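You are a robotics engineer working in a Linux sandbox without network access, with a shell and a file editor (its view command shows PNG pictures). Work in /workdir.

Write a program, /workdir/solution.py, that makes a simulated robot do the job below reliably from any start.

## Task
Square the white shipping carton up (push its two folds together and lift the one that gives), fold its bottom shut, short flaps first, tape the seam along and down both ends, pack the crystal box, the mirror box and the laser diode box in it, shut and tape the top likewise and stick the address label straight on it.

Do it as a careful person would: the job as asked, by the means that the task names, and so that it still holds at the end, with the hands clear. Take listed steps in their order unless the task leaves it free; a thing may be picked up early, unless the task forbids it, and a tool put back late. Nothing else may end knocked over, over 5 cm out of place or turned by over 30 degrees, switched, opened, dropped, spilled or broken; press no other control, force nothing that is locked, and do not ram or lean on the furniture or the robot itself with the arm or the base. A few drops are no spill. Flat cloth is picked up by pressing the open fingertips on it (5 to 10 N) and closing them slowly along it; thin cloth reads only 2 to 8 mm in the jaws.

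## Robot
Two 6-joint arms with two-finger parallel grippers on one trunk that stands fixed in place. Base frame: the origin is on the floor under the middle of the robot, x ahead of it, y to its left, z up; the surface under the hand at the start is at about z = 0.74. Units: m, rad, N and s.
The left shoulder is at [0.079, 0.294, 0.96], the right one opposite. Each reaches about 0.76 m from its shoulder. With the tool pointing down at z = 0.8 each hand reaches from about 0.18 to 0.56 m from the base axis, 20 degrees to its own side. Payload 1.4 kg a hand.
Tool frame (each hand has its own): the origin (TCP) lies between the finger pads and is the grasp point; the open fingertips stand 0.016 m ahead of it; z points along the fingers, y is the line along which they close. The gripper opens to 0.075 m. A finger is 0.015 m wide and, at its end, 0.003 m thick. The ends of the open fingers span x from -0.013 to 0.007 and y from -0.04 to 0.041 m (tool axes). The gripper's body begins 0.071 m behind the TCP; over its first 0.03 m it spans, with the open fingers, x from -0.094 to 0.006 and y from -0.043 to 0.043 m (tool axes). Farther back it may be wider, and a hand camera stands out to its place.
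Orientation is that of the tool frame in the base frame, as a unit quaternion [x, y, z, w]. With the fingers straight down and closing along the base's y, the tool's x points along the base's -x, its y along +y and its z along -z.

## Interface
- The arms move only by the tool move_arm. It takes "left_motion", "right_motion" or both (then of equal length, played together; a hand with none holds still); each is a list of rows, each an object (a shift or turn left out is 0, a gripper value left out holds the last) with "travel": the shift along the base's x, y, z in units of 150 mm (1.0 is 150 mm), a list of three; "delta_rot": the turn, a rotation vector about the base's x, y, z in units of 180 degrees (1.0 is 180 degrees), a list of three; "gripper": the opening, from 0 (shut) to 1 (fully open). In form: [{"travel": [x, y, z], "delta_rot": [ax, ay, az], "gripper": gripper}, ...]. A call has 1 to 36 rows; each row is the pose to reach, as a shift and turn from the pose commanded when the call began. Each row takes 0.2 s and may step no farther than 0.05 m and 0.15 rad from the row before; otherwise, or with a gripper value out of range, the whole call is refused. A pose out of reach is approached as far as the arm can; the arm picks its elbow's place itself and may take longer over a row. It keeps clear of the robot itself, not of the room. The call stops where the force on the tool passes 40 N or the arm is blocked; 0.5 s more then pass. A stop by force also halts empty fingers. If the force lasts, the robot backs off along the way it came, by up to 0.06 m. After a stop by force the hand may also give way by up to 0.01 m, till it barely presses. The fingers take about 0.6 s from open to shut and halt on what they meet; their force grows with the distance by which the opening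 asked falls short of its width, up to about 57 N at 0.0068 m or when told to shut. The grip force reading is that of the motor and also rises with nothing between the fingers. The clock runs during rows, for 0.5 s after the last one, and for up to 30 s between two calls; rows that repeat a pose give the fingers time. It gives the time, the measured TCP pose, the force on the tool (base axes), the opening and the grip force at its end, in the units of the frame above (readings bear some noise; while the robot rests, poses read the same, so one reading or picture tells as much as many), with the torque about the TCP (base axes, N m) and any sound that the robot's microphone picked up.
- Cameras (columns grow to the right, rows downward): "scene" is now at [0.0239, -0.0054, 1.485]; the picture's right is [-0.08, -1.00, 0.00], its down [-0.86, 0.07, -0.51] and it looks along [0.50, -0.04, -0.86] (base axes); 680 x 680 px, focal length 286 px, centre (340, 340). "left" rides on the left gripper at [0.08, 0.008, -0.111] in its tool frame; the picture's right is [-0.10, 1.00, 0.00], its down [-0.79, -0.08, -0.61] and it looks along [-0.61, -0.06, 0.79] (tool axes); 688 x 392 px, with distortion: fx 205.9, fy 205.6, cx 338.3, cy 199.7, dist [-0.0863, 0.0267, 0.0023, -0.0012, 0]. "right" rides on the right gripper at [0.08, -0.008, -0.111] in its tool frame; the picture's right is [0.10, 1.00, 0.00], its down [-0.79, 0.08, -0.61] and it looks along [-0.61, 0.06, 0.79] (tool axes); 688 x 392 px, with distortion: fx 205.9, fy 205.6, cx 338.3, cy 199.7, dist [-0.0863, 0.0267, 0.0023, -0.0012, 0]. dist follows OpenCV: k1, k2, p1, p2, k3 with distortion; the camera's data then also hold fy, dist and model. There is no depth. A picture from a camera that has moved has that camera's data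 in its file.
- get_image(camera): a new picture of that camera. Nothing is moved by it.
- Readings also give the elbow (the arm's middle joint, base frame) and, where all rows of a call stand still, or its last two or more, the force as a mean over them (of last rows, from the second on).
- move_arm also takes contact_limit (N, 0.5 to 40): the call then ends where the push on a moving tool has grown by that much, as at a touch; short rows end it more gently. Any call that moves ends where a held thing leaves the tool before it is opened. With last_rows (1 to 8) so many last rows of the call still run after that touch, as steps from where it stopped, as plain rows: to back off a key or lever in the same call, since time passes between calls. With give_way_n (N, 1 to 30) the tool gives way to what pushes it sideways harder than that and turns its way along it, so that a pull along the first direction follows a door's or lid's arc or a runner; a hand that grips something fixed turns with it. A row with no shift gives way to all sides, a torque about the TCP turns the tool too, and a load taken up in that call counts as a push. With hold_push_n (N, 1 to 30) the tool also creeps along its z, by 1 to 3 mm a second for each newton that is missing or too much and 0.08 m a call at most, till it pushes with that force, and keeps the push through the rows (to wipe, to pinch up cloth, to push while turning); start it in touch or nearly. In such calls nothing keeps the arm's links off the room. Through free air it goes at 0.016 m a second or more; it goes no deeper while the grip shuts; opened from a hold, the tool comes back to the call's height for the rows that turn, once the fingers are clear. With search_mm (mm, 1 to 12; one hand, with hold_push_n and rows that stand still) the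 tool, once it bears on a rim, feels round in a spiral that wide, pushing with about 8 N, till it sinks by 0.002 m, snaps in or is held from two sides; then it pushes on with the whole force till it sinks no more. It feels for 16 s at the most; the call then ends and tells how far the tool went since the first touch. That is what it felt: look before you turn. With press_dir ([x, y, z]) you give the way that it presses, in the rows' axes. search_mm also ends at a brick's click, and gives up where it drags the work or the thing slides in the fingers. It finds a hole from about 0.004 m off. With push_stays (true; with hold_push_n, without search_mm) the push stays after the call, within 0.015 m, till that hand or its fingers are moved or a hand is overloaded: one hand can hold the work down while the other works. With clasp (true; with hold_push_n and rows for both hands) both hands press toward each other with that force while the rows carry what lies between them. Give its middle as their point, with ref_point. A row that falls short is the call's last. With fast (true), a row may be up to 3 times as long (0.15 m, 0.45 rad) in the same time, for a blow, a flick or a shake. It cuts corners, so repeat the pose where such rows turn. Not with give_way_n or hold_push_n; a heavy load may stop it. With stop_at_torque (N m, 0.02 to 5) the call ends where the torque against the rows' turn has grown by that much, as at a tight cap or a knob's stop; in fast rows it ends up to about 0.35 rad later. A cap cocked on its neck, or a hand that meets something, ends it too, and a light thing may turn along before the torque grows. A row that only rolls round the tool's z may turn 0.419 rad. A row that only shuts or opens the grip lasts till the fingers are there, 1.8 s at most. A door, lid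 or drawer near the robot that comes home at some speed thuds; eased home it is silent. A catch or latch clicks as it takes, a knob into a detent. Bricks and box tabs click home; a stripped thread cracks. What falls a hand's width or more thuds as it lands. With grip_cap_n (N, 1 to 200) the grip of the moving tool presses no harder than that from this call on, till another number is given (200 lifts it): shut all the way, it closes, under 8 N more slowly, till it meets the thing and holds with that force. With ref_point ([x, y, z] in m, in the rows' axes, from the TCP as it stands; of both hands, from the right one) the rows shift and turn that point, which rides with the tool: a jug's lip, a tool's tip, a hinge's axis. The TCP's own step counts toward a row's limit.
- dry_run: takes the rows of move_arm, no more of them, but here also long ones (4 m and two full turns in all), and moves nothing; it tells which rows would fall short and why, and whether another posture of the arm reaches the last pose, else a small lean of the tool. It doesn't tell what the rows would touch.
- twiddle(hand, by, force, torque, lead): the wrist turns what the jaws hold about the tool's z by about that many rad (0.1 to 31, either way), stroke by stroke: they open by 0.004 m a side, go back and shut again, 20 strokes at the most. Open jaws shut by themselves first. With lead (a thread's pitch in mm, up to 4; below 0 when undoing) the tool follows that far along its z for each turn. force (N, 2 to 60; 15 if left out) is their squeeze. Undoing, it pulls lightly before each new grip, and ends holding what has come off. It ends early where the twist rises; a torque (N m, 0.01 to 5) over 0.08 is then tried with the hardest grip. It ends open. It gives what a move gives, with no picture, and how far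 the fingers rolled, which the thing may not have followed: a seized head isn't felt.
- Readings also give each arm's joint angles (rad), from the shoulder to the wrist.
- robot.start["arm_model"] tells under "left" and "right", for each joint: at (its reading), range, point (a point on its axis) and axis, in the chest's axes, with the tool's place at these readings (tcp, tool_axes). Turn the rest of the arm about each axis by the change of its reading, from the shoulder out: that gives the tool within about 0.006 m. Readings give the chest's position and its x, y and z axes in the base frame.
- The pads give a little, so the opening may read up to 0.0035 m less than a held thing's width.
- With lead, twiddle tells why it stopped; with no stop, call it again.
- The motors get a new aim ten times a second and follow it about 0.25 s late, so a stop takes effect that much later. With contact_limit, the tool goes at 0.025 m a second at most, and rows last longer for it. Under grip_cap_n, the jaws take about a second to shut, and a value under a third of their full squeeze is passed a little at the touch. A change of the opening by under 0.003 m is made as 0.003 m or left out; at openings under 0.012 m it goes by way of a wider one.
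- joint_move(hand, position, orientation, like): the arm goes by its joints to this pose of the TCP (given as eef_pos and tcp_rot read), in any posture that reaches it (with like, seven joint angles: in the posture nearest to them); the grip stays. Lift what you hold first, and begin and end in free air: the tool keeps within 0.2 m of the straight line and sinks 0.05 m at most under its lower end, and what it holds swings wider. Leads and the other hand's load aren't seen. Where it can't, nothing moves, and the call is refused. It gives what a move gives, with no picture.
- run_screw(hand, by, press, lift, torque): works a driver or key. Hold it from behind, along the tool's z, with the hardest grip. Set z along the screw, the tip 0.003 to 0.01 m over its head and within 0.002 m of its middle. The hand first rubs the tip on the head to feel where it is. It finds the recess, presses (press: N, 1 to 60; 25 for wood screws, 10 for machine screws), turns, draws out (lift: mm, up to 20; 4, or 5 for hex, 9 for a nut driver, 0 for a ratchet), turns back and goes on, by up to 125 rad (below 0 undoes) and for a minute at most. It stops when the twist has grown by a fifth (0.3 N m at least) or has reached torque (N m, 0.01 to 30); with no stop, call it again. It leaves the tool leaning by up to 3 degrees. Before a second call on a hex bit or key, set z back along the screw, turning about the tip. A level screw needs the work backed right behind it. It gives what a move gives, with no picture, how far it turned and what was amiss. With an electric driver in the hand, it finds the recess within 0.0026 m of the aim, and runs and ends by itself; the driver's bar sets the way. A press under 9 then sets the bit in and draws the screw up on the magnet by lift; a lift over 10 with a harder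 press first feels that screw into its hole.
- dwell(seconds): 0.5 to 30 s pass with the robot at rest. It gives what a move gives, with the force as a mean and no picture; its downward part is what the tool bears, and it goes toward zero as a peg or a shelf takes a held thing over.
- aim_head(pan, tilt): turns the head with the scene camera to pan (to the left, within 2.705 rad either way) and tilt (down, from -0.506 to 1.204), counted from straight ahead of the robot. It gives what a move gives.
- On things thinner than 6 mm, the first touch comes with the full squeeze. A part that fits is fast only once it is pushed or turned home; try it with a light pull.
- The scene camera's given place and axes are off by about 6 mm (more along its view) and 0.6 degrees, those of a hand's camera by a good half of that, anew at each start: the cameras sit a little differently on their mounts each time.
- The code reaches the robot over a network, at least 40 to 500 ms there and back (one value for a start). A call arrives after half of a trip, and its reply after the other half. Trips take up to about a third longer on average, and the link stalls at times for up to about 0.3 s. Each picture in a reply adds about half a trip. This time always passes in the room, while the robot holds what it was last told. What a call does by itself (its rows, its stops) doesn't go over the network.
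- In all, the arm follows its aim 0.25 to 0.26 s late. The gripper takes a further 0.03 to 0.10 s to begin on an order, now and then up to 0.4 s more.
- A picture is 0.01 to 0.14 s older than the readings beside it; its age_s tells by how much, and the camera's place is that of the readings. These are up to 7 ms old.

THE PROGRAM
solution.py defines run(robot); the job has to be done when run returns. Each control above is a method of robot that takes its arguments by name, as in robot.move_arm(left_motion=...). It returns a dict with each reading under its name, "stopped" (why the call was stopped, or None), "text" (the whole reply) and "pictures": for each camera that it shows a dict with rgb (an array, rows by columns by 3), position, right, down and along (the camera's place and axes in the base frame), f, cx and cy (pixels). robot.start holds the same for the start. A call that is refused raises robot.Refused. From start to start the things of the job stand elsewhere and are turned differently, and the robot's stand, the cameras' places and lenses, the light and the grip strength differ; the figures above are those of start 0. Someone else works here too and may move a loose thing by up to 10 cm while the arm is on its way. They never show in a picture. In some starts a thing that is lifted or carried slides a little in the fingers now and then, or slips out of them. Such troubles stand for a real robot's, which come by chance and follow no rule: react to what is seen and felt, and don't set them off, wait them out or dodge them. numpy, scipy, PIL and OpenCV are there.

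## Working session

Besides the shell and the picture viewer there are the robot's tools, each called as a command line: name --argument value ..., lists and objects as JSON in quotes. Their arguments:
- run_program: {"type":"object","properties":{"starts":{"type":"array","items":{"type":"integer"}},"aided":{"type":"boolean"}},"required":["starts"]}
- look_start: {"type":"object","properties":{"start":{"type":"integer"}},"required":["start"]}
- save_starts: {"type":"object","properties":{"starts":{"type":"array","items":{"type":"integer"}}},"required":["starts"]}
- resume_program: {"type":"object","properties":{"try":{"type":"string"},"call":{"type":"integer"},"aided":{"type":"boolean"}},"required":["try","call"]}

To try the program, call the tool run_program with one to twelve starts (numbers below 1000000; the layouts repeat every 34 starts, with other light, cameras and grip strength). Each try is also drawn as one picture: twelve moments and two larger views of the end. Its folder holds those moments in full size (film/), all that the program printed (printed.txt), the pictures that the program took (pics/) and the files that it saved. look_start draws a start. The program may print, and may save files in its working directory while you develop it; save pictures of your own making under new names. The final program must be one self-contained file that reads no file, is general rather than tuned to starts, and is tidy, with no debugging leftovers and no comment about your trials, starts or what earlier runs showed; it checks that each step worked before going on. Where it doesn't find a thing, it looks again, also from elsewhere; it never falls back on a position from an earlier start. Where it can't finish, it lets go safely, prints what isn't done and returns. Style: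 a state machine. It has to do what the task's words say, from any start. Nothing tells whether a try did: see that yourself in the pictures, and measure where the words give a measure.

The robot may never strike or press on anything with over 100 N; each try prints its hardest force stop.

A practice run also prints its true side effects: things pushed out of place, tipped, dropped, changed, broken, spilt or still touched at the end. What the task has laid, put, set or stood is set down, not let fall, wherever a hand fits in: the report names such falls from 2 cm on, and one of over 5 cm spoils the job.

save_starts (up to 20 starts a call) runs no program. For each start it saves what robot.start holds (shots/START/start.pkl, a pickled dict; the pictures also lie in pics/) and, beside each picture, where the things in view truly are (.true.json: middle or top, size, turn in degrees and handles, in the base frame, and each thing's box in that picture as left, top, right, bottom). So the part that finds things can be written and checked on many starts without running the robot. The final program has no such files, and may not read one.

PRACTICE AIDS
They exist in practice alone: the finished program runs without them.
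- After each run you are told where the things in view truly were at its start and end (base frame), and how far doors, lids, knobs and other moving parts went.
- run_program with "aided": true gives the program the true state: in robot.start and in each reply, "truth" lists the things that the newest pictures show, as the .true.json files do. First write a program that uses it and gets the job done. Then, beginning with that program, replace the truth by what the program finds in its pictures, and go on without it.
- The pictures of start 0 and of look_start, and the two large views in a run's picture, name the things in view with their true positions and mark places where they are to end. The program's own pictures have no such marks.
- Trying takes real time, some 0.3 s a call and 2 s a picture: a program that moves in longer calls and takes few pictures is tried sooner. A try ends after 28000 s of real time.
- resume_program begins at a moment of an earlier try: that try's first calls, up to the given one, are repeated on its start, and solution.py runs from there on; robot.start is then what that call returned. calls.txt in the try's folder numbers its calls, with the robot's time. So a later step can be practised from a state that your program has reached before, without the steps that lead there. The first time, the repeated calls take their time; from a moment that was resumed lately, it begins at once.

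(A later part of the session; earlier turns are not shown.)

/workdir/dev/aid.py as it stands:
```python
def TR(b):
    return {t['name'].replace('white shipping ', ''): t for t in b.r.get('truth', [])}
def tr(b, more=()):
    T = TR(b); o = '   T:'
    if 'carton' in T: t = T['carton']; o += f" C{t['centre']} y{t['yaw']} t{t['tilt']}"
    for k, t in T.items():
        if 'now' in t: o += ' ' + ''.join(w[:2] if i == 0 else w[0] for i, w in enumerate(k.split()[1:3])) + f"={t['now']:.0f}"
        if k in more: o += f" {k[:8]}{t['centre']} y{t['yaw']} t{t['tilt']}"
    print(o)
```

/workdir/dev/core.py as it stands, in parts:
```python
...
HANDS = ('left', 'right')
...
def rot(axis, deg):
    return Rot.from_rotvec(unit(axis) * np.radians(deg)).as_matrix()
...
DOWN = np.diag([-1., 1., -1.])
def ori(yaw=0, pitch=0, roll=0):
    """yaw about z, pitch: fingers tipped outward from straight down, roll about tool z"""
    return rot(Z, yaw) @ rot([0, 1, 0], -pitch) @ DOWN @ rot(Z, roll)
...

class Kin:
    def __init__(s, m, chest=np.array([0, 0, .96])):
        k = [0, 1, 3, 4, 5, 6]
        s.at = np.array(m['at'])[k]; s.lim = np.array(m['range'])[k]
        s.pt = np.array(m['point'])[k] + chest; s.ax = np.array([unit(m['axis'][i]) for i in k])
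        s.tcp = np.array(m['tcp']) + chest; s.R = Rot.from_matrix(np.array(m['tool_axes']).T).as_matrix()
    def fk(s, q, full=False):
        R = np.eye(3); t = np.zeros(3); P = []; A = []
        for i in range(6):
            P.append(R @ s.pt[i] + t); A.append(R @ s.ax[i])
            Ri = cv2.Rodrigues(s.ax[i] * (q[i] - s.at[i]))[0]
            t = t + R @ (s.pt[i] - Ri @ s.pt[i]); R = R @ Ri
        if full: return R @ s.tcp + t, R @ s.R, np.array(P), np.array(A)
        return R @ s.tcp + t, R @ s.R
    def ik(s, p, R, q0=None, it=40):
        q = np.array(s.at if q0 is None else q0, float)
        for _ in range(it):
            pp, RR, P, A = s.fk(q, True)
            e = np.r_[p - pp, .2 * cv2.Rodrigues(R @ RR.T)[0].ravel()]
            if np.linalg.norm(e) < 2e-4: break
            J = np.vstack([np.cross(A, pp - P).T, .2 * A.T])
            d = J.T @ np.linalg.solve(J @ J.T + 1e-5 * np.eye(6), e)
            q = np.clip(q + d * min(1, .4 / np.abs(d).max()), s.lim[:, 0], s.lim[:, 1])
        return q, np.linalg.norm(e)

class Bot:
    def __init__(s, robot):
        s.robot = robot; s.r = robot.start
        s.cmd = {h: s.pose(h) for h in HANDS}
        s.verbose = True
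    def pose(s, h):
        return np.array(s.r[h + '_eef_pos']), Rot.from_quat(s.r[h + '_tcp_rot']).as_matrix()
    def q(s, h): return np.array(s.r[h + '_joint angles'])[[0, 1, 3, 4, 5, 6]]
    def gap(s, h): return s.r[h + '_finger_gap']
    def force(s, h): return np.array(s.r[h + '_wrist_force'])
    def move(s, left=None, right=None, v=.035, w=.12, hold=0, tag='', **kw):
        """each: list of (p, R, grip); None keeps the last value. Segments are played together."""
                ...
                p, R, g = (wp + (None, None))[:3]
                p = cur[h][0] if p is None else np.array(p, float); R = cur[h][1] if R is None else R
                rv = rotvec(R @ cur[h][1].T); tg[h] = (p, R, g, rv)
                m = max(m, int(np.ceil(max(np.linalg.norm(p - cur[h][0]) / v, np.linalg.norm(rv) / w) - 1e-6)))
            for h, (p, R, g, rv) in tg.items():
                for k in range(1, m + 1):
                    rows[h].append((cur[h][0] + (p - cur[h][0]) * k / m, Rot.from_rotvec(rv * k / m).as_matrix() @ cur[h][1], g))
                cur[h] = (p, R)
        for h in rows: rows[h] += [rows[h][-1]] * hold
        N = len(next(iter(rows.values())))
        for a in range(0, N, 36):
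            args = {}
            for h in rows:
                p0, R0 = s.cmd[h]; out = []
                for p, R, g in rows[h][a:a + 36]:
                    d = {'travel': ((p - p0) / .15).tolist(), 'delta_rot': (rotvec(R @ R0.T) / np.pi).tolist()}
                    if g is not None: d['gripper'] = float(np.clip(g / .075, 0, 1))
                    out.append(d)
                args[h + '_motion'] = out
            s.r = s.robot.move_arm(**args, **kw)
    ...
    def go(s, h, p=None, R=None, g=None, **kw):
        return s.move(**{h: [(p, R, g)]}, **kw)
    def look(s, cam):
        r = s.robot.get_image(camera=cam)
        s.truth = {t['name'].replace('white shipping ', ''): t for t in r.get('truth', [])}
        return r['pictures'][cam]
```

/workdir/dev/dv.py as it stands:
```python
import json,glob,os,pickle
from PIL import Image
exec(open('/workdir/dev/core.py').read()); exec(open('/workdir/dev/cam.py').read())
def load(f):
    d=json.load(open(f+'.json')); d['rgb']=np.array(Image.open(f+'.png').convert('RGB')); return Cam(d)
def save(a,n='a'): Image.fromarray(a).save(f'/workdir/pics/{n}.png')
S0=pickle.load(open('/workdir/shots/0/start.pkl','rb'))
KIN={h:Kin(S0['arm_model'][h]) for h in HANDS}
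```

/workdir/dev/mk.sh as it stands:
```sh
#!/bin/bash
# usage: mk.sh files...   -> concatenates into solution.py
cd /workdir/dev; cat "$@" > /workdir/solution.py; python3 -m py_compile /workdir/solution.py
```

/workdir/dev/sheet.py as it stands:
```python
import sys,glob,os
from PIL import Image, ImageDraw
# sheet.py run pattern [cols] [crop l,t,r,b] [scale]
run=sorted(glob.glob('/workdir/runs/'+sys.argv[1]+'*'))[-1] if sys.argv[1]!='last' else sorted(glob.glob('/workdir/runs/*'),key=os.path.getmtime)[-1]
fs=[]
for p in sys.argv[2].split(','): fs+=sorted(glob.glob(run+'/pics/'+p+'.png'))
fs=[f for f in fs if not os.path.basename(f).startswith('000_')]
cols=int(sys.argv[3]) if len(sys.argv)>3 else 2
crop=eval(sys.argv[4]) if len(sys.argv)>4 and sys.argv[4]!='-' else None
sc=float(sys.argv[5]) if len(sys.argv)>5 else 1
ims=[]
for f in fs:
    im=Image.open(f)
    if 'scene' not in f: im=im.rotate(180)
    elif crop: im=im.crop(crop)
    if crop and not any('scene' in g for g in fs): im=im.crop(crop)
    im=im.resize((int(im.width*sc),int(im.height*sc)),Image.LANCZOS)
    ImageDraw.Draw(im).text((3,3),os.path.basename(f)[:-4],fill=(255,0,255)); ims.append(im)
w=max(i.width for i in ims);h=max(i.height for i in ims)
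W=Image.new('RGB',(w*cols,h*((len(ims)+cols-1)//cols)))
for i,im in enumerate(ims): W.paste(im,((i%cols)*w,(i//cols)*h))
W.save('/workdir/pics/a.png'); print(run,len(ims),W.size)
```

resume_program --try "008_start20" --call 21 --aided true

```text
start 20: the program ran to its end; ended at 130 s after 17 calls; force stops 0; side effects: pk carton is still touched; pk carton back is still touched; picture: runs/009_start20/film.png
truly, at the start (base frame, m): white shipping carton middle [0.41, -0.111, 0.742], turned -88.0 degrees; crystal box middle [0.315, 0.209, 0.757], turned 171.0 degrees; white shipping carton inside top [0.365, -0.113, 0.818], turned -88.0 degrees; mirror box middle [0.371, 0.118, 0.757], turned -10.0 degrees; laser diode box middle [0.462, 0.199, 0.755], turned 42.0 degrees; address label middle [0.578, 0.125, 0.815], turned -105.0 degrees; white shipping carton front bottom flap middle [0.321, -0.114, 0.742], turned to 0.0 degrees (shut 90.0, open 0.0); white shipping carton left bottom flap middle [0.324, -0.079, 0.748], turned to 0.0 degrees (shut 90.0, open 0.0); white shipping carton back bottom flap middle [0.326, -0.264, 0.751], turned to 0.0 degrees (shut 90.0, open 0.0); white shipping carton left wall middle [0.409, -0.076, 0.748], turned to 2.0 degrees (shut 90.0, open 0.0); white shipping carton back wall middle [0.415, -0.261, 0.751], turned to 178.0 degrees (shut 90.0, open 0.0); white shipping carton left top flap middle [0.493, -0.073, 0.748], turned to 0.0 degrees (shut 90.0, open 0.0); white shipping carton front top flap middle [0.498, -0.108, 0.742], turned to 0.0 degrees (shut 90.0, open 0.0); white shipping carton back top flap middle [0.503, -0.258, 0.751], turned to 0.0 degrees (shut 90.0, open 0.0); label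 feeder middle [0.604, 0.119, 0.777], turned -105.0 degrees
truly, at the end (base frame, m): white shipping carton middle [0.415, -0.123, 0.742], turned -91.0 degrees; crystal box middle [0.315, 0.209, 0.757], turned 171.0 degrees; white shipping carton inside top [0.371, -0.122, 0.818], turned -91.0 degrees; mirror box middle [0.371, 0.118, 0.757], turned -10.0 degrees; laser diode box middle [0.462, 0.199, 0.755], turned 42.0 degrees; address label middle [0.578, 0.125, 0.815], turned -105.0 degrees; white shipping carton back wall middle [0.414, -0.255, 0.815], turned to 152.3 degrees (shut 90.0, open 0.0); white shipping carton left wall middle [0.416, -0.078, 0.78], turned to 27.7 degrees (shut 90.0, open 0.0); white shipping carton right bottom flap middle [0.329, -0.299, 0.777], turned to -0.0 degrees (shut 90.0, open 0.0); white shipping carton left top flap middle [0.501, -0.079, 0.78], turned to 0.0 degrees (shut 90.0, open 0.0); white shipping carton back top flap middle [0.503, -0.256, 0.815], turned to 0.0 degrees (shut 90.0, open 0.0); white shipping carton back bottom flap middle [0.325, -0.255, 0.815], turned to 0.0 degrees (shut 90.0, open 0.0); white shipping carton left bottom flap middle [0.331, -0.077, 0.78], turned to 0.0 degrees (shut 90.0, open 0.0); white shipping carton front top flap middle [0.504, -0.124, 0.742], turned to 0.4 degrees (shut 90.0, open 0.0); white shipping carton front bottom flap middle [0.327, -0.122, 0.742], turned to 1.1 degrees (shut 90.0, open 0.0); label feeder middle [0.604, 0.119, 0.777], turned -105.0 degrees
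truly, parts that move: white shipping carton front bottom flap turns from 90 (shut) to 0 (open) degrees: 0 at the start, 0 to 1.2 on the way, 1.1 at the end; white shipping carton left bottom flap turns from 90 (shut) to 0 (open) degrees: 0 at the start, 0 to 0 on the way, 0 at the end; white shipping carton back bottom flap turns from 90 (shut) to 0 (open) degrees: 0 at the start, 0 to 0 on the way, 0 at the end; white shipping carton left wall turns from 90 (shut) to 0 (open) degrees: 2 at the start, 2 to 90.8 on the way, 27.7 at the end; white shipping carton back wall turns from 90 (shut) to 0 (open) degrees: 178 at the start, 89.2 to 178 on the way, 152.3 at the end; white shipping carton left top flap turns from 90 (shut) to 0 (open) degrees: 0 at the start, 0 to 0 on the way, 0 at the end; white shipping carton front top flap turns from 90 (shut) to 0 (open) degrees: 0 at the start, 0 to 0.4 on the way, 0.4 at the end; white shipping carton back top flap turns from 90 (shut) to 0 (open) degrees: 0 at the start, 0 to 0 on the way, 0 at the end
   T: C[0.416, -0.111, 0.742] y-90.0 t0 lew=33 leb=0 let=0 baw=147 frb=1 frt=0 bab=0 bat=0
   T: C[0.416, -0.111, 0.742] y-90.0 t0 lew=33 leb=0 let=0 baw=147 frb=1 frt=0 bab=0 bat=0
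   T: C[0.416, -0.123, 0.742] y-91.0 t0 baw=151 lew=29 bab=0 bat=0 let=0 leb=0 frt=0 frb=1 rib=-0
[ 0.2 -0.5 -0.6]
   T: C[0.416, -0.123, 0.742] y-91.0 t0 baw=152 lew=28 rib=-0 let=0 bat=0 bab=0 leb=0 frt=0 frb=1
   T: C[0.415, -0.123, 0.742] y-91.0 t0 baw=152 lew=28 rib=-0 let=0 bat=0 bab=0 leb=0 frt=0 frb=1
   T: C[0.415, -0.123, 0.742] y-91.0 t0 lew=28 baw=152 let=0 leb=0 bab=0 bat=0 frt=0 frb=1 rib=-0
[-0.9 -1.5 -0.8]
   T: C[0.415, -0.123, 0.742] y-91.0 t0 baw=152 lew=28 rib=-0 let=0 bat=0 bab=0 leb=0 frt=0 frb=1
   T: C[0.415, -0.123, 0.742] y-91.0 t0 baw=152 lew=28 rib=-0 let=0 bat=0 bab=0 leb=0 frt=0 frb=1
   T: C[0.415, -0.123, 0.742] y-91.0 t0 lew=28 let=0 baw=152 leb=0 bab=0 bat=0 frt=0 frb=1 rib=-0
[-0.8  0.4 -0.2]
   T: C[0.415, -0.123, 0.742] y-91.0 t0 baw=152 lew=28 rib=-0 let=0 bat=0 bab=0 leb=0 frt=0 frb=1
   T: C[0.415, -0.123, 0.742] y-91.0 t0 baw=152 lew=28 rib=-0 let=0 bat=0 bab=0 leb=0 frt=0 frb=1
```

```bash
cd /workdir; cat > dev/e2.py <<'E'
def run(robot):
    b=Bot(robot); b.verbose=False
    b.look('scene'); t=b.truth['carton']; C=np.array(t['centre']); C[2]=.74; yaw=t['yaw']+90
    M=rot(Z,yaw); u=-M[:,1]  # u: to the right
    LF=C-.11*u; RF=C+.26*u; H=C+.11*u
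    RL=M@rot([1,0,0],-55)@DOWN; RR=ori(yaw-90,0)
    tipL=lambda p: p-RL@[0,0,.016]
    tipR=lambda p: p-RR@[.007,0,.016]
    b.go('left',tipL(LF-.002*u+.006*Z),RL)
    arc=lambda a: tipR(H+.15*(np.cos(np.radians(a))*u+np.sin(np.radians(a))*Z)-.03*Z+(.02*u if a<45 else -.005*u))
    for A,T in ((90,8),(105,1),(120,1),(140,1)):
        b.move(right=[(arc(a),) for a in range(65 if A==90 else 30,A+1,5)],v=.012); b.r=robot.dwell(seconds=T); tr(b); print(b.force('right'))
        if A>110: b.look('scene')
        b.move(right=[(arc(a),) for a in range(A,29,-5)],v=.012); tr(b); b.r=robot.dwell(seconds=10); tr(b)
    b.look('scene')
E
dev/mk.sh core.py aid.py e2.py
```

```text
(no output)
```

resume_program --try "008_start20" --call 21 --aided true

```text
start 20: the program ran to its end; ended at 162 s after 25 calls; force stops 0; side effects: pk carton is still touched; picture: runs/010_start20/film.png
truly, at the start (base frame, m): white shipping carton middle [0.41, -0.111, 0.742], turned -88.0 degrees; crystal box middle [0.315, 0.209, 0.757], turned 171.0 degrees; white shipping carton inside top [0.365, -0.113, 0.818], turned -88.0 degrees; mirror box middle [0.371, 0.118, 0.757], turned -10.0 degrees; laser diode box middle [0.462, 0.199, 0.755], turned 42.0 degrees; address label middle [0.578, 0.125, 0.815], turned -105.0 degrees; white shipping carton front bottom flap middle [0.321, -0.114, 0.742], turned to 0.0 degrees (shut 90.0, open 0.0); white shipping carton left bottom flap middle [0.324, -0.079, 0.748], turned to 0.0 degrees (shut 90.0, open 0.0); white shipping carton back bottom flap middle [0.326, -0.264, 0.751], turned to 0.0 degrees (shut 90.0, open 0.0); white shipping carton left wall middle [0.409, -0.076, 0.748], turned to 2.0 degrees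 (shut 90.0, open 0.0); white shipping carton back wall middle [0.415, -0.261, 0.751], turned to 178.0 degrees (shut 90.0, open 0.0); white shipping carton left top flap middle [0.493, -0.073, 0.748], turned to 0.0 degrees (shut 90.0, open 0.0); white shipping carton front top flap middle [0.498, -0.108, 0.742], turned to 0.0 degrees (shut 90.0, open 0.0); white shipping carton back top flap middle [0.503, -0.258, 0.751], turned to 0.0 degrees (shut 90.0, open 0.0); label feeder middle [0.604, 0.119, 0.777], turned -105.0 degrees
truly, at the end (base frame, m): white shipping carton middle [0.409, -0.104, 0.744], turned -94.0 degrees; crystal box middle [0.315, 0.209, 0.757], turned 171.0 degrees; mirror box middle [0.371, 0.118, 0.757], turned -10.0 degrees; laser diode box middle [0.462, 0.199, 0.755], turned 42.0 degrees; address label middle [0.578, 0.125, 0.815], turned -105.0 degrees; white shipping carton left wall middle [0.416, 0.005, 0.823], turned to 89.6 degrees (shut 90.0, open 0.0); white shipping carton left top flap middle [0.501, -0.001, 0.823], turned to 1.3 degrees (shut 90.0, open 0.0); white shipping carton left bottom flap middle [0.332, 0.011, 0.823], turned to 0.0 degrees (shut 90.0, open 0.0); white shipping carton front bottom flap middle [0.321, -0.099, 0.745], turned to 1.0 degrees (shut 90.0, open 0.0); white shipping carton right bottom flap middle [0.317, -0.213, 0.818], turned to -0.0 degrees (shut 90.0, open 0.0); white shipping carton back wall middle [0.409, -0.108, 0.898], turned to 90.4 degrees (shut 90.0, open 0.0); white shipping carton back top flap middle [0.498, -0.114, 0.899], turned to -1.3 degrees (shut 90.0, open 0.0); label feeder middle [0.604, 0.119, 0.777], turned -105.0 degrees; white shipping carton back bottom flap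 middle [0.32, -0.103, 0.898], turned to 0.0 degrees (shut 90.0, open 0.0); red tape gun middle [0.559, -0.506, 0.769], turned -3.0 degrees; leaflet middle [0.78, -0.201, 0.873], turned -91.0 degrees
truly, parts that move: white shipping carton front bottom flap turns from 90 (shut) to 0 (open) degrees: 0 at the start, 0 to 1.2 on the way, 1 at the end; white shipping carton left bottom flap turns from 90 (shut) to 0 (open) degrees: 0 at the start, 0 to 0 on the way, 0 at the end; white shipping carton back bottom flap turns from 90 (shut) to 0 (open) degrees: 0 at the start, 0 to 0 on the way, 0 at the end; white shipping carton left wall turns from 90 (shut) to 0 (open) degrees: 2 at the start, 2 to 135 on the way, 89.6 at the end; white shipping carton back wall turns from 90 (shut) to 0 (open) degrees: 178 at the start, 45 to 178 on the way, 90.4 at the end; white shipping carton left top flap turns from 90 (shut) to 0 (open) degrees: 0 at the start, 0 to 7.4 on the way, 1.3 at the end; white shipping carton front top flap turns from 90 (shut) to 0 (open) degrees: 0 at the start, 0 to 0 on the way, 0 at the end; white shipping carton back top flap turns from 90 (shut) to 0 (open) degrees: 0 at the start, -3.8 to 0 on the way, -1.3 at the end
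   T: C[0.419, -0.104, 0.744] y-89.0 t2 lew=93 rib=-0 leb=0 let=0 baw=87 bat=0 bab=0 frb=1
[-0.8 -1.9 -0.3]
   T: C[0.417, -0.105, 0.742] y-90.0 t0 lew=43 let=0 leb=0 rib=-0 frb=1 baw=137 bab=0 bat=0
   T: C[0.417, -0.106, 0.742] y-90.0 t0 lew=43 let=0 leb=0 rib=-0 frb=1 baw=137 bab=0 bat=0
   T: C[0.418, -0.097, 0.793] y-90.0 t26 lew=79 rib=-0 let=0 leb=0 frb=1 baw=101 bat=0 bab=0
[-1.8 -6.   2.4]
   T: C[0.42, -0.107, 0.742] y-88.0 t0 lew=44 rib=-0 let=0 leb=0 frb=1 baw=136 bab=0 bat=0
   T: C[0.42, -0.107, 0.742] y-88.0 t0 lew=43 rib=-0 let=0 leb=0 frb=1 baw=137 bab=0 bat=0
   T: C[0.41, -0.109, 0.744] y-94.0 t1 lew=123 leb=0 let=7 rib=-0 baw=57 frb=1 bab=0 bat=-2
[-1.  -5.5  3.4]
   T: C[0.411, -0.107, 0.742] y-94.0 t0 lew=70 leb=0 let=1 riw=70 rit=0 frb=1 rib=-0 baw=110 bat=-1
   T: C[0.411, -0.107, 0.742] y-94.0 t0 lew=70 leb=0 let=1 riw=70 rit=0 frb=1 rib=-0 baw=110 bat=-1
   T: C[0.409, -0.114, 0.749] y-94.0 t4 riw=135 lew=135 rit=3 let=7 leb=0 rib=-0 baw=45 bat=-4 frb=1 bab=0
[ -1.7 -14.   11.2]
   T: C[0.41, -0.103, 0.744] y-94.0 t1 lew=90 let=1 leb=0 riw=90 frb=1 rit=2 rib=-0 baw=90 bat=-1
   T: C[0.409, -0.104, 0.744] y-94.0 t1 lew=90 let=1 leb=0 riw=90 frb=1 rit=2 rib=-0 baw=90 bat=-1
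```

```bash
cd /workdir; cat > dev/e3.py <<'E'
def settle(b,h,p,R,n=2,**kw):
    for i in range(n):
        pm,Rm=b.pose(h); pc,Rc=b.cmd[h]
        b.go(h,pc+p-pm,R@Rm.T@Rc,**kw)
ROLLER=np.array([.2345,-.0325,0])
GX=.035
def gunR(t,e):
    """gun axes for travel t and handle elevation e"""
    x=-(np.cos(np.radians(e))*t+np.sin(np.radians(e))*Z); z=np.cross(Z,t)
    return np.column_stack([x,np.cross(z,x),z])
TG=np.diag([1.,-1,-1])
def tool(roller,t,e):
    G=gunR(t,e); return roller-G@(ROLLER-[GX,0,-.004]),G@TG
def run(robot):
    b=Bot(robot)
    b.move(left=[([.27,.33,.98],ori(0,10))],right=[([.35,-.42,.93],ori(0,0))])
    b.look('right'); t=b.truth['red tape gun']; H=np.array(t['handles'][0]); y=t['yaw']
    P=H+rot(Z,y)@[GX,0,-.004]
    b.go('right',P+[0,0,.08],ori(y,0),.05); b.go('right',P,v=.015); b.go('right',None,None,0,hold=3)
    Q=np.array([.42,-.45,P[2]])
    b.move(right=[(P+.06*Z,),(Q+.06*Z,ori(-110,0)),(Q+.003*Z,)],v=.02); b.go('right',None,None,.05,hold=3); b.look('right')
    b.go('right',Q+.08*Z); 
    t=b.truth['red tape gun']; H=np.array(t['handles'][0]); y=t['yaw']; print(t)
    P=H+rot(Z,y)@[GX,0,-.004]
    b.move(right=[(P+.08*Z,ori(-20,0)),(P+.08*Z,ori(y+180,0))]); b.go('right',P,v=.015); b.go('right',None,None,0,hold=3)
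    Y=np.array([0,1.,0])
    b.move(right=[(P+.15*Z,),([.46,-.45,1.03],ori(40,40)),tool(np.array([.52,-.56,.83]),Y,90)])
    b.go('left',[.50,-.12,.90],ori(-90,50))
    settle(b,'right',*tool(np.array([.52,-.56,.80]),Y,90)); b.look('scene'); print(b.truth.get('red tape gun')); b.look('left')
    p,R=b.cmd['right']
    for dz in (.03,.045,.06,.075):
        b.go('right',p-dz*Z,v=.005)
    b.look('left')
    for dy in (.02,.04,.06,.09,.12,.15):
        b.go('right',p-.075*Z+dy*Y,v=.006)
    b.look('left'); b.look('scene')
E
dev/mk.sh core.py aid.py e3.py
```

```text
(no output)
```

run_program --starts '[20]' --aided true

```text
start 20: the program ran to its end; ended at 49 s after 31 calls; force stops 0; side effects: pk gun is still touched; picture: runs/011_start20/film.png
truly, at the start (base frame, m): white shipping carton middle [0.41, -0.111, 0.742], turned -88.0 degrees; crystal box middle [0.315, 0.209, 0.757], turned 171.0 degrees; white shipping carton inside top [0.365, -0.113, 0.818], turned -88.0 degrees; mirror box middle [0.371, 0.118, 0.757], turned -10.0 degrees; laser diode box middle [0.462, 0.199, 0.755], turned 42.0 degrees; address label middle [0.578, 0.125, 0.815], turned -105.0 degrees; white shipping carton front bottom flap middle [0.321, -0.114, 0.742], turned to 0.0 degrees (shut 90.0, open 0.0); white shipping carton left bottom flap middle [0.324, -0.079, 0.748], turned to 0.0 degrees (shut 90.0, open 0.0); white shipping carton back bottom flap middle [0.326, -0.264, 0.751], turned to 0.0 degrees (shut 90.0, open 0.0); white shipping carton left wall middle [0.409, -0.076, 0.748], turned to 2.0 degrees (shut 90.0, open 0.0); white shipping carton back wall middle [0.415, -0.261, 0.751], turned to 178.0 degrees (shut 90.0, open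 0.0); white shipping carton left top flap middle [0.493, -0.073, 0.748], turned to 0.0 degrees (shut 90.0, open 0.0); white shipping carton front top flap middle [0.498, -0.108, 0.742], turned to 0.0 degrees (shut 90.0, open 0.0); white shipping carton back top flap middle [0.503, -0.258, 0.751], turned to 0.0 degrees (shut 90.0, open 0.0); label feeder middle [0.604, 0.119, 0.777], turned -105.0 degrees
truly, at the end (base frame, m): crystal box middle [0.315, 0.209, 0.757], turned 171.0 degrees; white shipping carton inside top [0.365, -0.113, 0.818], turned -88.0 degrees; mirror box middle [0.371, 0.118, 0.757], turned -10.0 degrees; address label middle [0.578, 0.125, 0.815], turned -105.0 degrees; red tape gun middle [0.531, -0.426, 0.966], turned 2.0 degrees; white shipping carton front top flap middle [0.498, -0.108, 0.742], turned to 0.0 degrees (shut 90.0, open 0.0); white shipping carton left top flap middle [0.493, -0.073, 0.748], turned to 0.0 degrees (shut 90.0, open 0.0); white shipping carton left wall middle [0.409, -0.076, 0.748], turned to 2.0 degrees (shut 90.0, open 0.0); white shipping carton back top flap middle [0.503, -0.258, 0.751], turned to 0.0 degrees (shut 90.0, open 0.0); white shipping carton back wall middle [0.415, -0.261, 0.751], turned to 178.0 degrees (shut 90.0, open 0.0); white shipping carton left bottom flap middle [0.324, -0.079, 0.748], turned to 0.0 degrees (shut 90.0, open 0.0); white shipping carton front bottom flap middle [0.321, -0.114, 0.742], turned to 0.0 degrees (shut 90.0, open 0.0); white shipping carton back bottom flap middle [0.326, -0.264, 0.751], turned to 0.0 degrees (shut 90.0, open 0.0); label feeder middle [0.604, 0.119, 0.777], turned -105.0 degrees; leaflet middle [0.78, -0.201, 0.873], turned -91.0 degrees
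truly, parts that move: white shipping carton front bottom flap turns from 90 (shut) to 0 (open) degrees: 0 at the start, 0 to 0 on the way, 0 at the end; white shipping carton left bottom flap turns from 90 (shut) to 0 (open) degrees: 0 at the start, 0 to 0 on the way, 0 at the end; white shipping carton back bottom flap turns from 90 (shut) to 0 (open) degrees: 0 at the start, 0 to 0 on the way, 0 at the end; white shipping carton left wall turns from 90 (shut) to 0 (open) degrees: 2 at the start, 2 to 2 on the way, 2 at the end; white shipping carton back wall turns from 90 (shut) to 0 (open) degrees: 178 at the start, 178 to 178 on the way, 178 at the end; white shipping carton left top flap turns from 90 (shut) to 0 (open) degrees: 0 at the start, 0 to 0 on the way, 0 at the end; white shipping carton front top flap turns from 90 (shut) to 0 (open) degrees: 0 at the start, 0 to 0 on the way, 0 at the end; white shipping carton back top flap turns from 90 (shut) to 0 (open) degrees: 0 at the start, 0 to 0 on the way, 0 at the end
0.514, 0.802] e[68, -64, 34] a107.4 F[-0.3, -0.7, -4.4] g0.0218/53.7  right hand out of reach, approached as far as the arm can: row 3 (row 3: joint 4 at its end (1 is at the shoulder); short by 0.011 m and 0.0 rad)
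[12.3]  r: p[0.491, -0.516, 0.806] e[3, -2, 4] a1.0 F[1.2, 0.3, -1.4] g0.0498/0.0 
[14.2]  r: p[0.426, -0.454, 0.859] e[6, -5, 14] a2.4 F[5.2, -2.6, -0.5] g0.0498/0.0 
{'name': 'red tape gun', 'centre': [0.559, -0.509, 0.769], 'size': [0.307, 0.125, 0.058], 'yaw': -2.0, 'tilt': 0, 'foot_top_z': [0.74, 0.798], 'handles': [[0.465, -0.524, 0.769]]}
[15.8]  r: p[0.494, -0.515, 0.861] e[-6, 10, 16] a165.2 F[3.3, 0.2, -0.7] g0.0498/0.1  right hand out of reach, approached as far as the arm can: row 4 (row 4: joint 4 at its end (1 is at the shoulder); short by 0.02 m and 0.052 rad)
[18.0]  r: p[0.5, -0.525, 0.777] e[0, 1, 12] a0.3 F[4.4, -2.8, 4.3] g0.0498/0.0 
[19.9]  r: p[0.502, -0.526, 0.774] e[2, -1, 9] a0.5 F[1.9, -0.9, 3.4] g0.0218/53.8 
[21.4]  r: p[0.49, -0.522, 0.814] e[-34, 71, -216] a91.3 F[-2.2, 1.3, -3.7] g0.0218/54.1  right hand out of reach, approached as far as the arm can: row 3 (row 3: joint 4 at its end (1 is at the shoulder); short by 0.026 m and 0.0 rad)
[25.2]  l: p[0.5, -0.118, 0.902] e[0, 2, 2] a0.3 F[-7.1, 5.2, -0.8] g0.0750/0.2 
[28.8]  r: p[0.528, -0.594, 0.98] e[4, -2, -19] a5.0 F[-0.8, 1.7, -1.3] g0.0218/54.0 
[29.8]  r: p[0.525, -0.593, 0.99] e[5, -2, -28] a6.4 F[2.1, -1.9, -6.8] g0.0218/53.8 
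{'name': 'red tape gun', 'centre': [0.536, -0.577, 1.041], 'size': [0.307, 0.125, 0.058], 'yaw': -35.0, 'tilt': 86, 'foot_top_z': [0.884, 1.199], 'handles': [[0.53, -0.59, 0.947]]}
[32.7]  r: p[0.524, -0.592, 0.971] e[4, -1, -17] a5.3 F[0.5, -0.1, -3.2] g0.0218/53.5 
[34.1]  r: p[0.523, -0.592, 0.956] e[3, -2, -18] a5.2 F[2.6, -1.8, -4.1] g0.0218/53.8 
[35.5]  r: p[0.524, -0.592, 0.941] e[4, -1, -17] a5.3 F[0.6, -0.2, -4.0] g0.0218/53.5 
[36.9]  r: p[0.523, -0.591, 0.927] e[3, 0, -16] a5.3 F[0.7, 0.3, -3.3] g0.0218/54.0 
[39.0]  r: p[0.522, -0.572, 0.919] e[2, -1, -24] a6.1 F[0.4, -1.5, -5.3] g0.0218/54.2 
[40.6]  r: p[0.521, -0.553, 0.919] e[1, -2, -25] a6.1 F[2.2, -1.0, -3.2] g0.0218/53.8 
[42.2]  r: p[0.521, -0.532, 0.918] e[1, -1, -25] a6.1 F[2.2, -0.9, -4.9] g0.0218/54.1 
[44.0]  r: p[0.521, -0.502, 0.918] e[1, -1, -25] a6.2 F[0.4, -1.2, -5.1] g0.0218/54.5 
[46.0]  r: p[0.521, -0.472, 0.918] e[1, -1, -25] a5.7 F[1.7, -0.9, -4.8] g0.0218/53.3 
[47.8]  r: p[0.52, -0.444, 0.916] e[0, -3, -27] a5.8 F[0.7, -1.0, -4.8] g0.0218/54.1
```

```bash
cd /workdir; python3 dev/sheet.py last '*_scene,*_left' 3 180,100,680,492 0.9
```

```text
/workdir/runs/011_start20 5 (1857, 704)
```

View /workdir/pics/a.png

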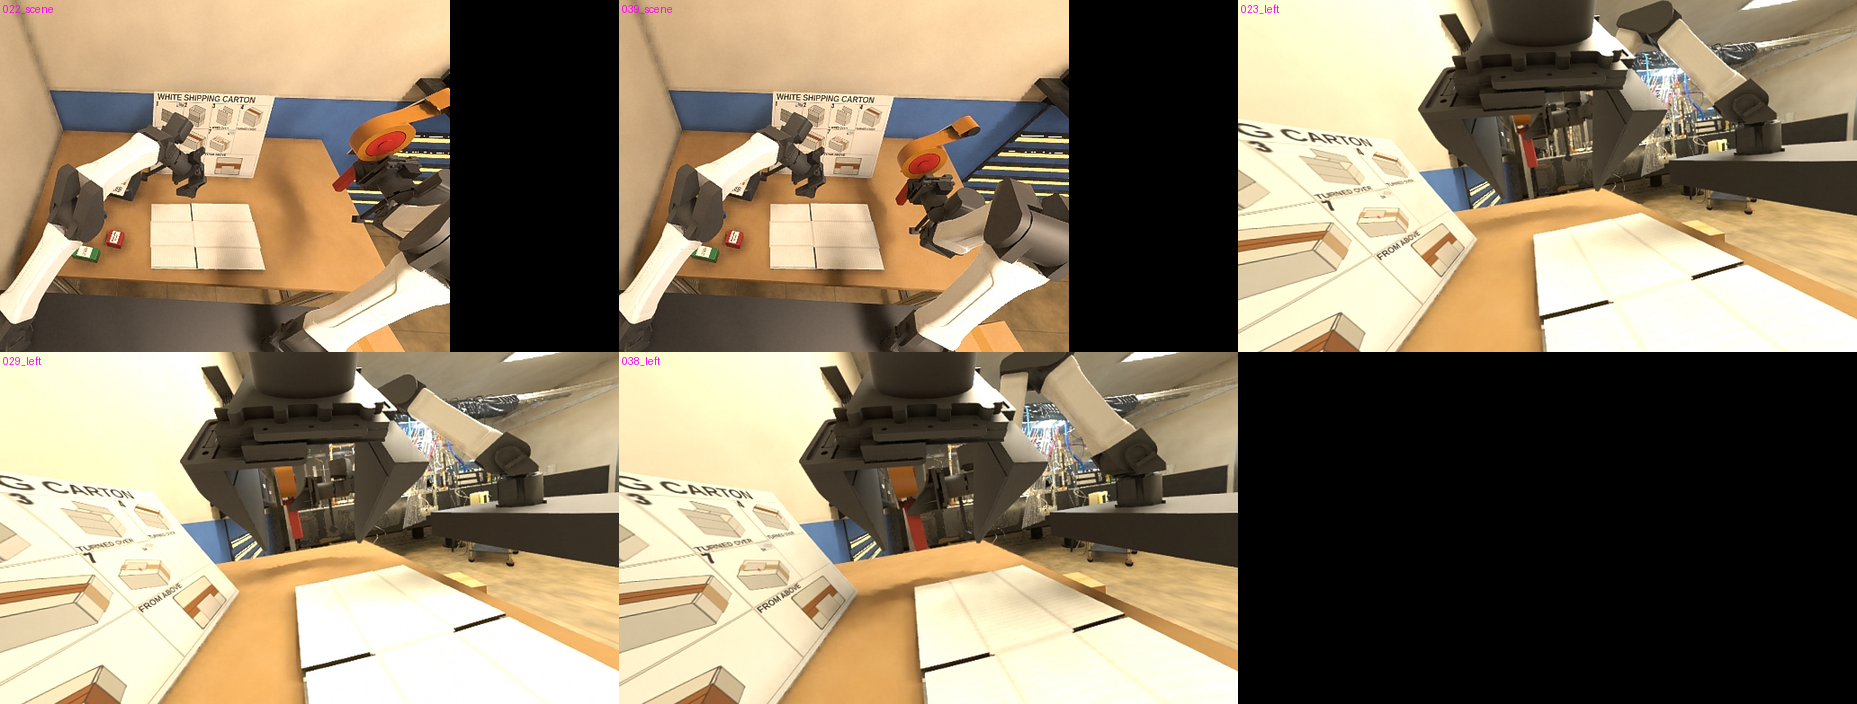

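```bash
cd /workdir; python3 - <<'E'
exec(open('/workdir/dev/dv.py').read())
k=KIN['right']
q=np.array([0,0,np.pi/2,0,np.pi/2,0]); p,R,P,A=k.fk(q,True); print(np.round(P-[.06,-.3,0],4),np.round(A,3),np.round(p-[.06,-.3,0],4),np.round(R,3),sep='\n')
k2=KIN['left']; p,R,P,A=k2.fk(q,True); print(np.round(P-[.06,.3,0],4),np.round(A,3),np.round(p-[.06,.3,0],4),np.round(R,3),sep='\n')
for pitch in (-15,0,15,30,45,60,75,90):
    o=f'pitch {pitch:3d}: '
    for z in (.76,.80,.85,.92,1.0,1.06,1.12):
        ok=[r for r in np.arange(.1,.8,.01) if k.ik(np.array([.06+r,-.3,z]),ori(0,pitch),[0,.5,1.5,1-np.radians(pitch),1.57,0])[1]<1e-3]
        o+=f' z{z}:'+(f'{ok[0]:.2f}-{ok[-1]:.2f}' if ok else '---------')
    print(o)
E
```

```text
[[0.0000e+00 0.0000e+00 9.1910e-01]
 [2.0000e-02 0.0000e+00 9.6000e-01]
 [2.0000e-02 1.0000e-04 1.2240e+00]
 [2.6500e-01 0.0000e+00 1.2840e+00]
 [3.3910e-01 0.0000e+00 1.3235e+00]
 [3.7430e-01 0.0000e+00 1.2840e+00]]
[[ 0.  0.  1.]
 [ 0.  1.  0.]
 [ 0.  1. -0.]
 [ 0.  1.  0.]
 [ 0. -0. -1.]
 [ 1. -0. -0.]]
[0.5053 0.     1.2401]
[[-0.  0.  1.]
 [-0.  1. -0.]
 [-1. -0. -0.]]
[[ 0.0000e+00  0.0000e+00  9.1910e-01]
 [ 2.0000e-02 -0.0000e+00  9.6000e-01]
 [ 2.0000e-02 -1.0000e-04  1.2240e+00]
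 [ 2.6500e-01 -0.0000e+00  1.2840e+00]
 [ 3.3890e-01 -0.0000e+00  1.3235e+00]
 [ 3.7430e-01 -0.0000e+00  1.2840e+00]]
[[ 0.  0. -1.]
 [-0.  1.  0.]
 [-0.  1.  0.]
 [-0.  1. -0.]
 [ 0.  0.  1.]
 [-1. -0.  0.]]
[0.5053 0.     1.24  ]
[[-0. -0.  1.]
 [-0.  1.  0.]
 [-1. -0. -0.]]
pitch -15:  z0.76:0.10-0.42 z0.8:0.10-0.42 z0.85:0.10-0.40 z0.92:0.10-0.34 z1.0:--------- z1.06:--------- z1.12:---------
pitch   0:  z0.76:0.10-0.49 z0.8:0.10-0.48 z0.85:0.10-0.47 z0.92:0.10-0.44 z1.0:0.10-0.35 z1.06:--------- z1.12:---------
pitch  15:  z0.76:0.12-0.55 z0.8:0.10-0.55 z0.85:0.10-0.53 z0.92:0.10-0.51 z1.0:0.10-0.46 z1.06:0.14-0.39 z1.12:---------
pitch  30:  z0.76:0.19-0.61 z0.8:0.15-0.61 z0.85:0.10-0.60 z0.92:0.10-0.58 z1.0:0.10-0.54 z1.06:0.10-0.50 z1.12:0.15-0.43
pitch  45:  z0.76:0.25-0.67 z0.8:0.24-0.67 z0.85:0.14-0.66 z0.92:0.10-0.65 z1.0:0.10-0.61 z1.06:0.10-0.57 z1.12:0.10-0.52
pitch  60:  z0.76:0.32-0.72 z0.8:0.30-0.72 z0.85:0.28-0.72 z0.92:0.17-0.70 z1.0:0.11-0.68 z1.06:0.10-0.65 z1.12:0.10-0.61
pitch  75:  z0.76:0.46-0.74 z0.8:0.42-0.75 z0.85:0.34-0.75 z0.92:0.30-0.75 z1.0:0.19-0.73 z1.06:0.14-0.71 z1.12:0.10-0.68
pitch  90:  z0.76:0.58-0.75 z0.8:0.56-0.76 z0.85:0.53-0.77 z0.92:0.43-0.77 z1.0:0.24-0.77 z1.06:0.21-0.75 z1.12:0.16-0.73
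```

```bash
cd /workdir; python3 - <<'E'
import re
s=open('dev/core.py').read()
a=s.index('class Kin:'); b=s.index('class Bot:')
s=s[:a]+'''SIDE = {'left': 1., 'right': -1.}
LIMITS = np.array([[-2.5, 2.5], [-1.53589, 2.05949], [.03491, 3.05433], [-1.53589, 1.53589], [-1.53589, 1.53589], [-2.05949, 2.05949]])
def joints(h, p, R):
    """Joint angles (azimuth, shoulder, elbow, wrist pitch, wrist yaw, roll) for a tool pose, or None."""
    w = p - R @ [.044, 0, .1662] - [.06, .3 * SIDE[h], .96]
    az = np.arctan2(w[1], w[0]); c, s = np.cos(az), np.sin(az)
    A = np.array([[c, s, 0], [-s, c, 0], [0, 0, 1]]) @ R
    yaw = np.arcsin(np.clip(A[1, 2], -1, 1)); dip = np.arctan2(-A[2, 2], A[0, 2])
    u = np.hypot(w[0], w[1]) - .02 - .074 * np.cos(dip); v = w[2] + .074 * np.sin(dip)
    d = np.hypot(u, v); a, b = .264, .25224
    if d > a + b - .001 or d < .03: return None
    sh = np.pi / 2 - np.arctan2(v, u) - np.arccos((a * a + d * d - b * b) / (2 * a * d))
    el = np.pi - np.arccos((a * a + b * b - d * d) / (2 * a * b)) + .24018
    x0 = np.array([-np.sin(dip), 0, -np.cos(dip)])
    return np.array([az, sh, el, dip - (sh + el - np.pi / 2), yaw, np.arctan2(-x0 @ A[:, 1], x0 @ A[:, 0])])
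def margin(h, p, R):
    q = joints(h, np.asarray(p, float), R)
    return -1. if q is None else min((q - LIMITS[:, 0]).min(), (LIMITS[:, 1] - q).min())

'''+s[b:]
s=s.replace("        N = len(next","        for h in rows:\n            m = [margin(h, p, R) for p, R, g in rows[h]]\n            if min(m) < 0: print('!! reach', tag, h, int(np.argmin(m)), len(m), np.round(rows[h][int(np.argmin(m))][0], 3), joints(h, *rows[h][int(np.argmin(m))][:2]))\n        N = len(next")
open('dev/core.py','w').write(s)
s=open('dev/dv.py').read().replace("KIN={h:Kin(S0['arm_model'][h]) for h in HANDS}\n","")
s+='''
class Fake:
    """kinematic stand-in to check reach of a script"""
    def __init__(s,start,truth=()):
        s.start=dict(start); s.start['truth']=list(truth); s.r=dict(s.start)
    def move_arm(s,**k):
        for h in HANDS:
            if h+'_motion' in k:
                row=k[h+'_motion'][-1]
                s.r[h+'_eef_pos']=list(np.array(s.r[h+'_eef_pos'])+.15*np.array(row['travel']))
                s.r[h+'_tcp_rot']=list((Rot.from_rotvec(np.pi*np.array(row['delta_rot']))*Rot.from_quat(s.r[h+'_tcp_rot'])).as_quat())
        return dict(s.r)
    def dwell(s,**k): return dict(s.r)
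    def get_image(s,camera): return s.start
'''
open('dev/dv.py','w').write(s)
E
python3 - <<'E'
exec(open('/workdir/dev/dv.py').read())
for h in HANDS:
    print(joints(h,np.array(S0[h+'_eef_pos']),Rot.from_quat(S0[h+'_tcp_rot']).as_matrix()),S0[h+'_joint angles'])
print(joints('left',np.array([0.4876, 0.096, 0.8281]),Rot.from_quat([-0.004, 0.924, -0.002, 0.382]).as_matrix()),[0.538, 0.518, 0.0, 1.96, -0.047, 1.939, 0.407])
print(joints('right',np.array([0.5092, -0.1477, 0.9766]),Rot.from_quat([0.0, 0.967, 0.0, 0.256]).as_matrix()),[0.36, 0.497, 0.0, 1.248, 0.904, 1.747, 0.316])
E
sed -i 's/b.go(.right.,P+\[0,0,.08\],ori(y,0),.05)/b.go("right",P+[0,0,.08],ori(y,18),.05)/; s/ori(-110,0))/ori(-110,18))/' dev/e3.py; dev/mk.sh core.py aid.py e3.py
```

```text
[-0.32026643  0.28677731  1.5857195   1.24758557  0.00502713 -0.32021236] [0.319, 0.286, 0.0, 1.585, 1.248, 1.576, 0.321]
[0.51611795 0.2372736  1.65813314 1.25041266 0.00470473 0.51810801] [0.517, 0.237, 0.0, 1.658, 1.25, 1.567, 0.518]
[-0.53754147  0.51984654  1.95836079 -0.04522368  0.36935815 -0.40821313] [0.538, 0.518, 0.0, 1.96, -0.047, 1.939, 0.407]
[ 0.35952648  0.49910452  1.24716905  0.90564186 -0.17497564  0.31570374] [0.36, 0.497, 0.0, 1.248, 0.904, 1.747, 0.316]
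```

run_program --starts '[20]' --aided true

```text
start 20: the program ran to its end; ended at 59 s after 31 calls; force stops 0; side effects: pk gun is still touched; picture: runs/012_start20/film.png
truly, at the start (base frame, m): white shipping carton middle [0.41, -0.111, 0.742], turned -88.0 degrees; crystal box middle [0.315, 0.209, 0.757], turned 171.0 degrees; white shipping carton inside top [0.365, -0.113, 0.818], turned -88.0 degrees; mirror box middle [0.371, 0.118, 0.757], turned -10.0 degrees; laser diode box middle [0.462, 0.199, 0.755], turned 42.0 degrees; address label middle [0.578, 0.125, 0.815], turned -105.0 degrees; white shipping carton front bottom flap middle [0.321, -0.114, 0.742], turned to 0.0 degrees (shut 90.0, open 0.0); white shipping carton left bottom flap middle [0.324, -0.079, 0.748], turned to 0.0 degrees (shut 90.0, open 0.0); white shipping carton back bottom flap middle [0.326, -0.264, 0.751], turned to 0.0 degrees (shut 90.0, open 0.0); white shipping carton left wall middle [0.409, -0.076, 0.748], turned to 2.0 degrees (shut 90.0, open 0.0); white shipping carton back wall middle [0.415, -0.261, 0.751], turned to 178.0 degrees (shut 90.0, open 0.0); white shipping carton left top flap middle [0.493, -0.073, 0.748], turned to 0.0 degrees (shut 90.0, open 0.0); white shipping carton front top flap middle [0.498, -0.108, 0.742], turned to 0.0 degrees (shut 90.0, open 0.0); white shipping carton back top flap middle [0.503, -0.258, 0.751], turned to 0.0 degrees (shut 90.0, open 0.0); label feeder middle [0.604, 0.119, 0.777], turned -105.0 degrees
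truly, at the end (base frame, m): crystal box middle [0.315, 0.209, 0.757], turned 171.0 degrees; white shipping carton inside top [0.365, -0.113, 0.818], turned -88.0 degrees; mirror box middle [0.371, 0.118, 0.757], turned -10.0 degrees; address label middle [0.578, 0.125, 0.815], turned -105.0 degrees; red tape gun middle [0.541, -0.491, 0.9], turned -48.0 degrees; white shipping carton front top flap middle [0.499, -0.108, 0.742], turned to -0.0 degrees (shut 90.0, open 0.0); white shipping carton left top flap middle [0.493, -0.073, 0.748], turned to 0.0 degrees (shut 90.0, open 0.0); white shipping carton left wall middle [0.409, -0.076, 0.748], turned to 2.0 degrees (shut 90.0, open 0.0); white shipping carton back top flap middle [0.503, -0.258, 0.751], turned to 0.0 degrees (shut 90.0, open 0.0); white shipping carton back wall middle [0.415, -0.261, 0.751], turned to 178.0 degrees (shut 90.0, open 0.0); white shipping carton left bottom flap middle [0.324, -0.079, 0.748], turned to 0.0 degrees (shut 90.0, open 0.0); white shipping carton front bottom flap middle [0.321, -0.114, 0.742], turned to -0.0 degrees (shut 90.0, open 0.0); white shipping carton back bottom flap middle [0.326, -0.264, 0.751], turned to 0.0 degrees (shut 90.0, open 0.0); label feeder middle [0.604, 0.119, 0.777], turned -105.0 degrees; leaflet middle [0.78, -0.201, 0.873], turned -91.0 degrees
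truly, parts that move: white shipping carton front bottom flap turns from 90 (shut) to 0 (open) degrees: 0 at the start, 0 to 0 on the way, -0 at the end; white shipping carton left bottom flap turns from 90 (shut) to 0 (open) degrees: 0 at the start, 0 to 0 on the way, 0 at the end; white shipping carton back bottom flap turns from 90 (shut) to 0 (open) degrees: 0 at the start, 0 to 0 on the way, 0 at the end; white shipping carton left wall turns from 90 (shut) to 0 (open) degrees: 2 at the start, 2 to 2 on the way, 2 at the end; white shipping carton back wall turns from 90 (shut) to 0 (open) degrees: 178 at the start, 178 to 178 on the way, 178 at the end; white shipping carton left top flap turns from 90 (shut) to 0 (open) degrees: 0 at the start, 0 to 0 on the way, 0 at the end; white shipping carton front top flap turns from 90 (shut) to 0 (open) degrees: 0 at the start, 0 to 0 on the way, -0 at the end; white shipping carton back top flap turns from 90 (shut) to 0 (open) degrees: 0 at the start, 0 to 0 on the way, 0 at the end
[2.7]  l: p[0.269, 0.33, 0.98] e[-1, 0, 0] a0.5 F[1.5, -0.7, 1.2] g0.0750/0.0 r: p[0.35, -0.42, 0.93] e[0, 0, 0] a0.6 F[-0.5, 0.2, 0.8] g0.0750/0.0 
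[5.2]  r: p[0.497, -0.518, 0.846] e[-2, 1, 2] a0.3 F[-4.1, 1.4, 0.3] g0.0501/0.0 
[7.1]  r: p[0.5, -0.519, 0.769] e[1, 0, 4] a0.6 F[-0.3, -0.9, 0.7] g0.0501/0.0 
[9.1]  r: p[0.5, -0.52, 0.769] e[2, -1, 4] a0.5 F[-2.0, 1.1, 0.3] g0.0218/53.2 
[14.3]  r: p[0.418, -0.446, 0.768] e[-2, 4, 0] a1.4 F[-2.1, 0.1, 0.0] g0.0218/53.7 
[16.1]  r: p[0.418, -0.447, 0.769] e[-3, 3, 1] a1.0 F[-0.3, 0.6, 0.1] g0.0498/0.0 
[18.1]  r: p[0.419, -0.446, 0.842] e[-1, 4, -3] a0.8 F[-1.3, -0.3, -1.9] g0.0498/0.0 
{'name': 'red tape gun', 'centre': [0.413, -0.503, 0.769], 'size': [0.307, 0.125, 0.058], 'yaw': -110.0, 'tilt': 0, 'foot_top_z': [0.74, 0.798], 'handles': [[0.429, -0.409, 0.769]]}
[24.7]  r: p[0.416, -0.443, 0.844] e[-1, -1, -1] a0.5 F[5.8, -0.2, -0.5] g0.0498/0.1 
[26.8]  r: p[0.417, -0.445, 0.768] e[0, -3, 2] a0.4 F[-0.3, 0.4, 1.4] g0.0498/0.0 
[28.6]  r: p[0.417, -0.443, 0.767] e[0, -1, 2] a0.2 F[-2.1, 0.5, 0.4] g0.0218/53.8 
[34.0]  r: p[0.52, -0.588, 0.996] e[-4, 5, -34] a6.5 F[-0.6, 0.7, -2.3] g0.0218/54.1 
[37.9]  l: p[0.501, -0.119, 0.902] e[1, 1, 2] a0.5 F[-7.8, 5.7, -0.8] g0.0750/0.2 
[38.9]  r: p[0.526, -0.593, 0.999] e[-2, 5, -34] a7.1 F[2.9, -2.0, -3.9] g0.0218/54.3 
[40.0]  r: p[0.524, -0.592, 0.995] e[-2, 5, -39] a7.9 F[-2.9, 1.8, -3.2] g0.0218/54.0 
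{'name': 'red tape gun', 'centre': [0.522, -0.606, 0.928], 'size': [0.307, 0.125, 0.058], 'yaw': 114.0, 'tilt': 89, 'foot_top_z': [0.772, 1.084], 'handles': [[0.524, -0.592, 1.022]]}
[42.9]  r: p[0.526, -0.596, 1.005] e[0, 1, 1] a1.6 F[0.5, 0.1, 1.4] g0.0218/53.5 
[44.3]  r: p[0.527, -0.597, 1.006] e[1, 0, 17] a1.9 F[0.2, 0.3, 3.8] g0.0218/53.8 
[45.7]  r: p[0.528, -0.598, 1.006] e[3, -1, 32] a4.5 F[0.5, -0.2, 4.4] g0.0218/53.5 
[47.2]  r: p[0.528, -0.6, 1.005] e[2, -3, 46] a7.3 F[-1.6, 2.9, 7.7] g0.0218/54.0 
[49.4]  r: p[0.527, -0.587, 1.005] e[1, -10, 46] a9.5 F[-0.1, -1.9, 5.9] g0.0218/54.1 
[51.0]  r: p[0.528, -0.568, 1.004] e[2, -11, 46] a10.2 F[0.1, -1.5, 3.6] g0.0218/54.1 
[52.6]  r: p[0.529, -0.549, 1.004] e[3, -12, 45] a10.1 F[0.4, -1.5, 3.1] g0.0218/53.6 
[54.4]  r: p[0.529, -0.518, 1.004] e[3, -11, 45] a10.0 F[-0.1, -2.3, 4.3] g0.0218/54.0 
[56.2]  r: p[0.529, -0.486, 1.004] e[3, -10, 45] a9.7 F[0.1, -1.2, 4.5] g0.0218/53.1 
[58.1]  r: p[0.53, -0.456, 1.004] e[4, -9, 45] a9.5 F[0.7, -1.2, 4.4] g0.0218/53.8
```

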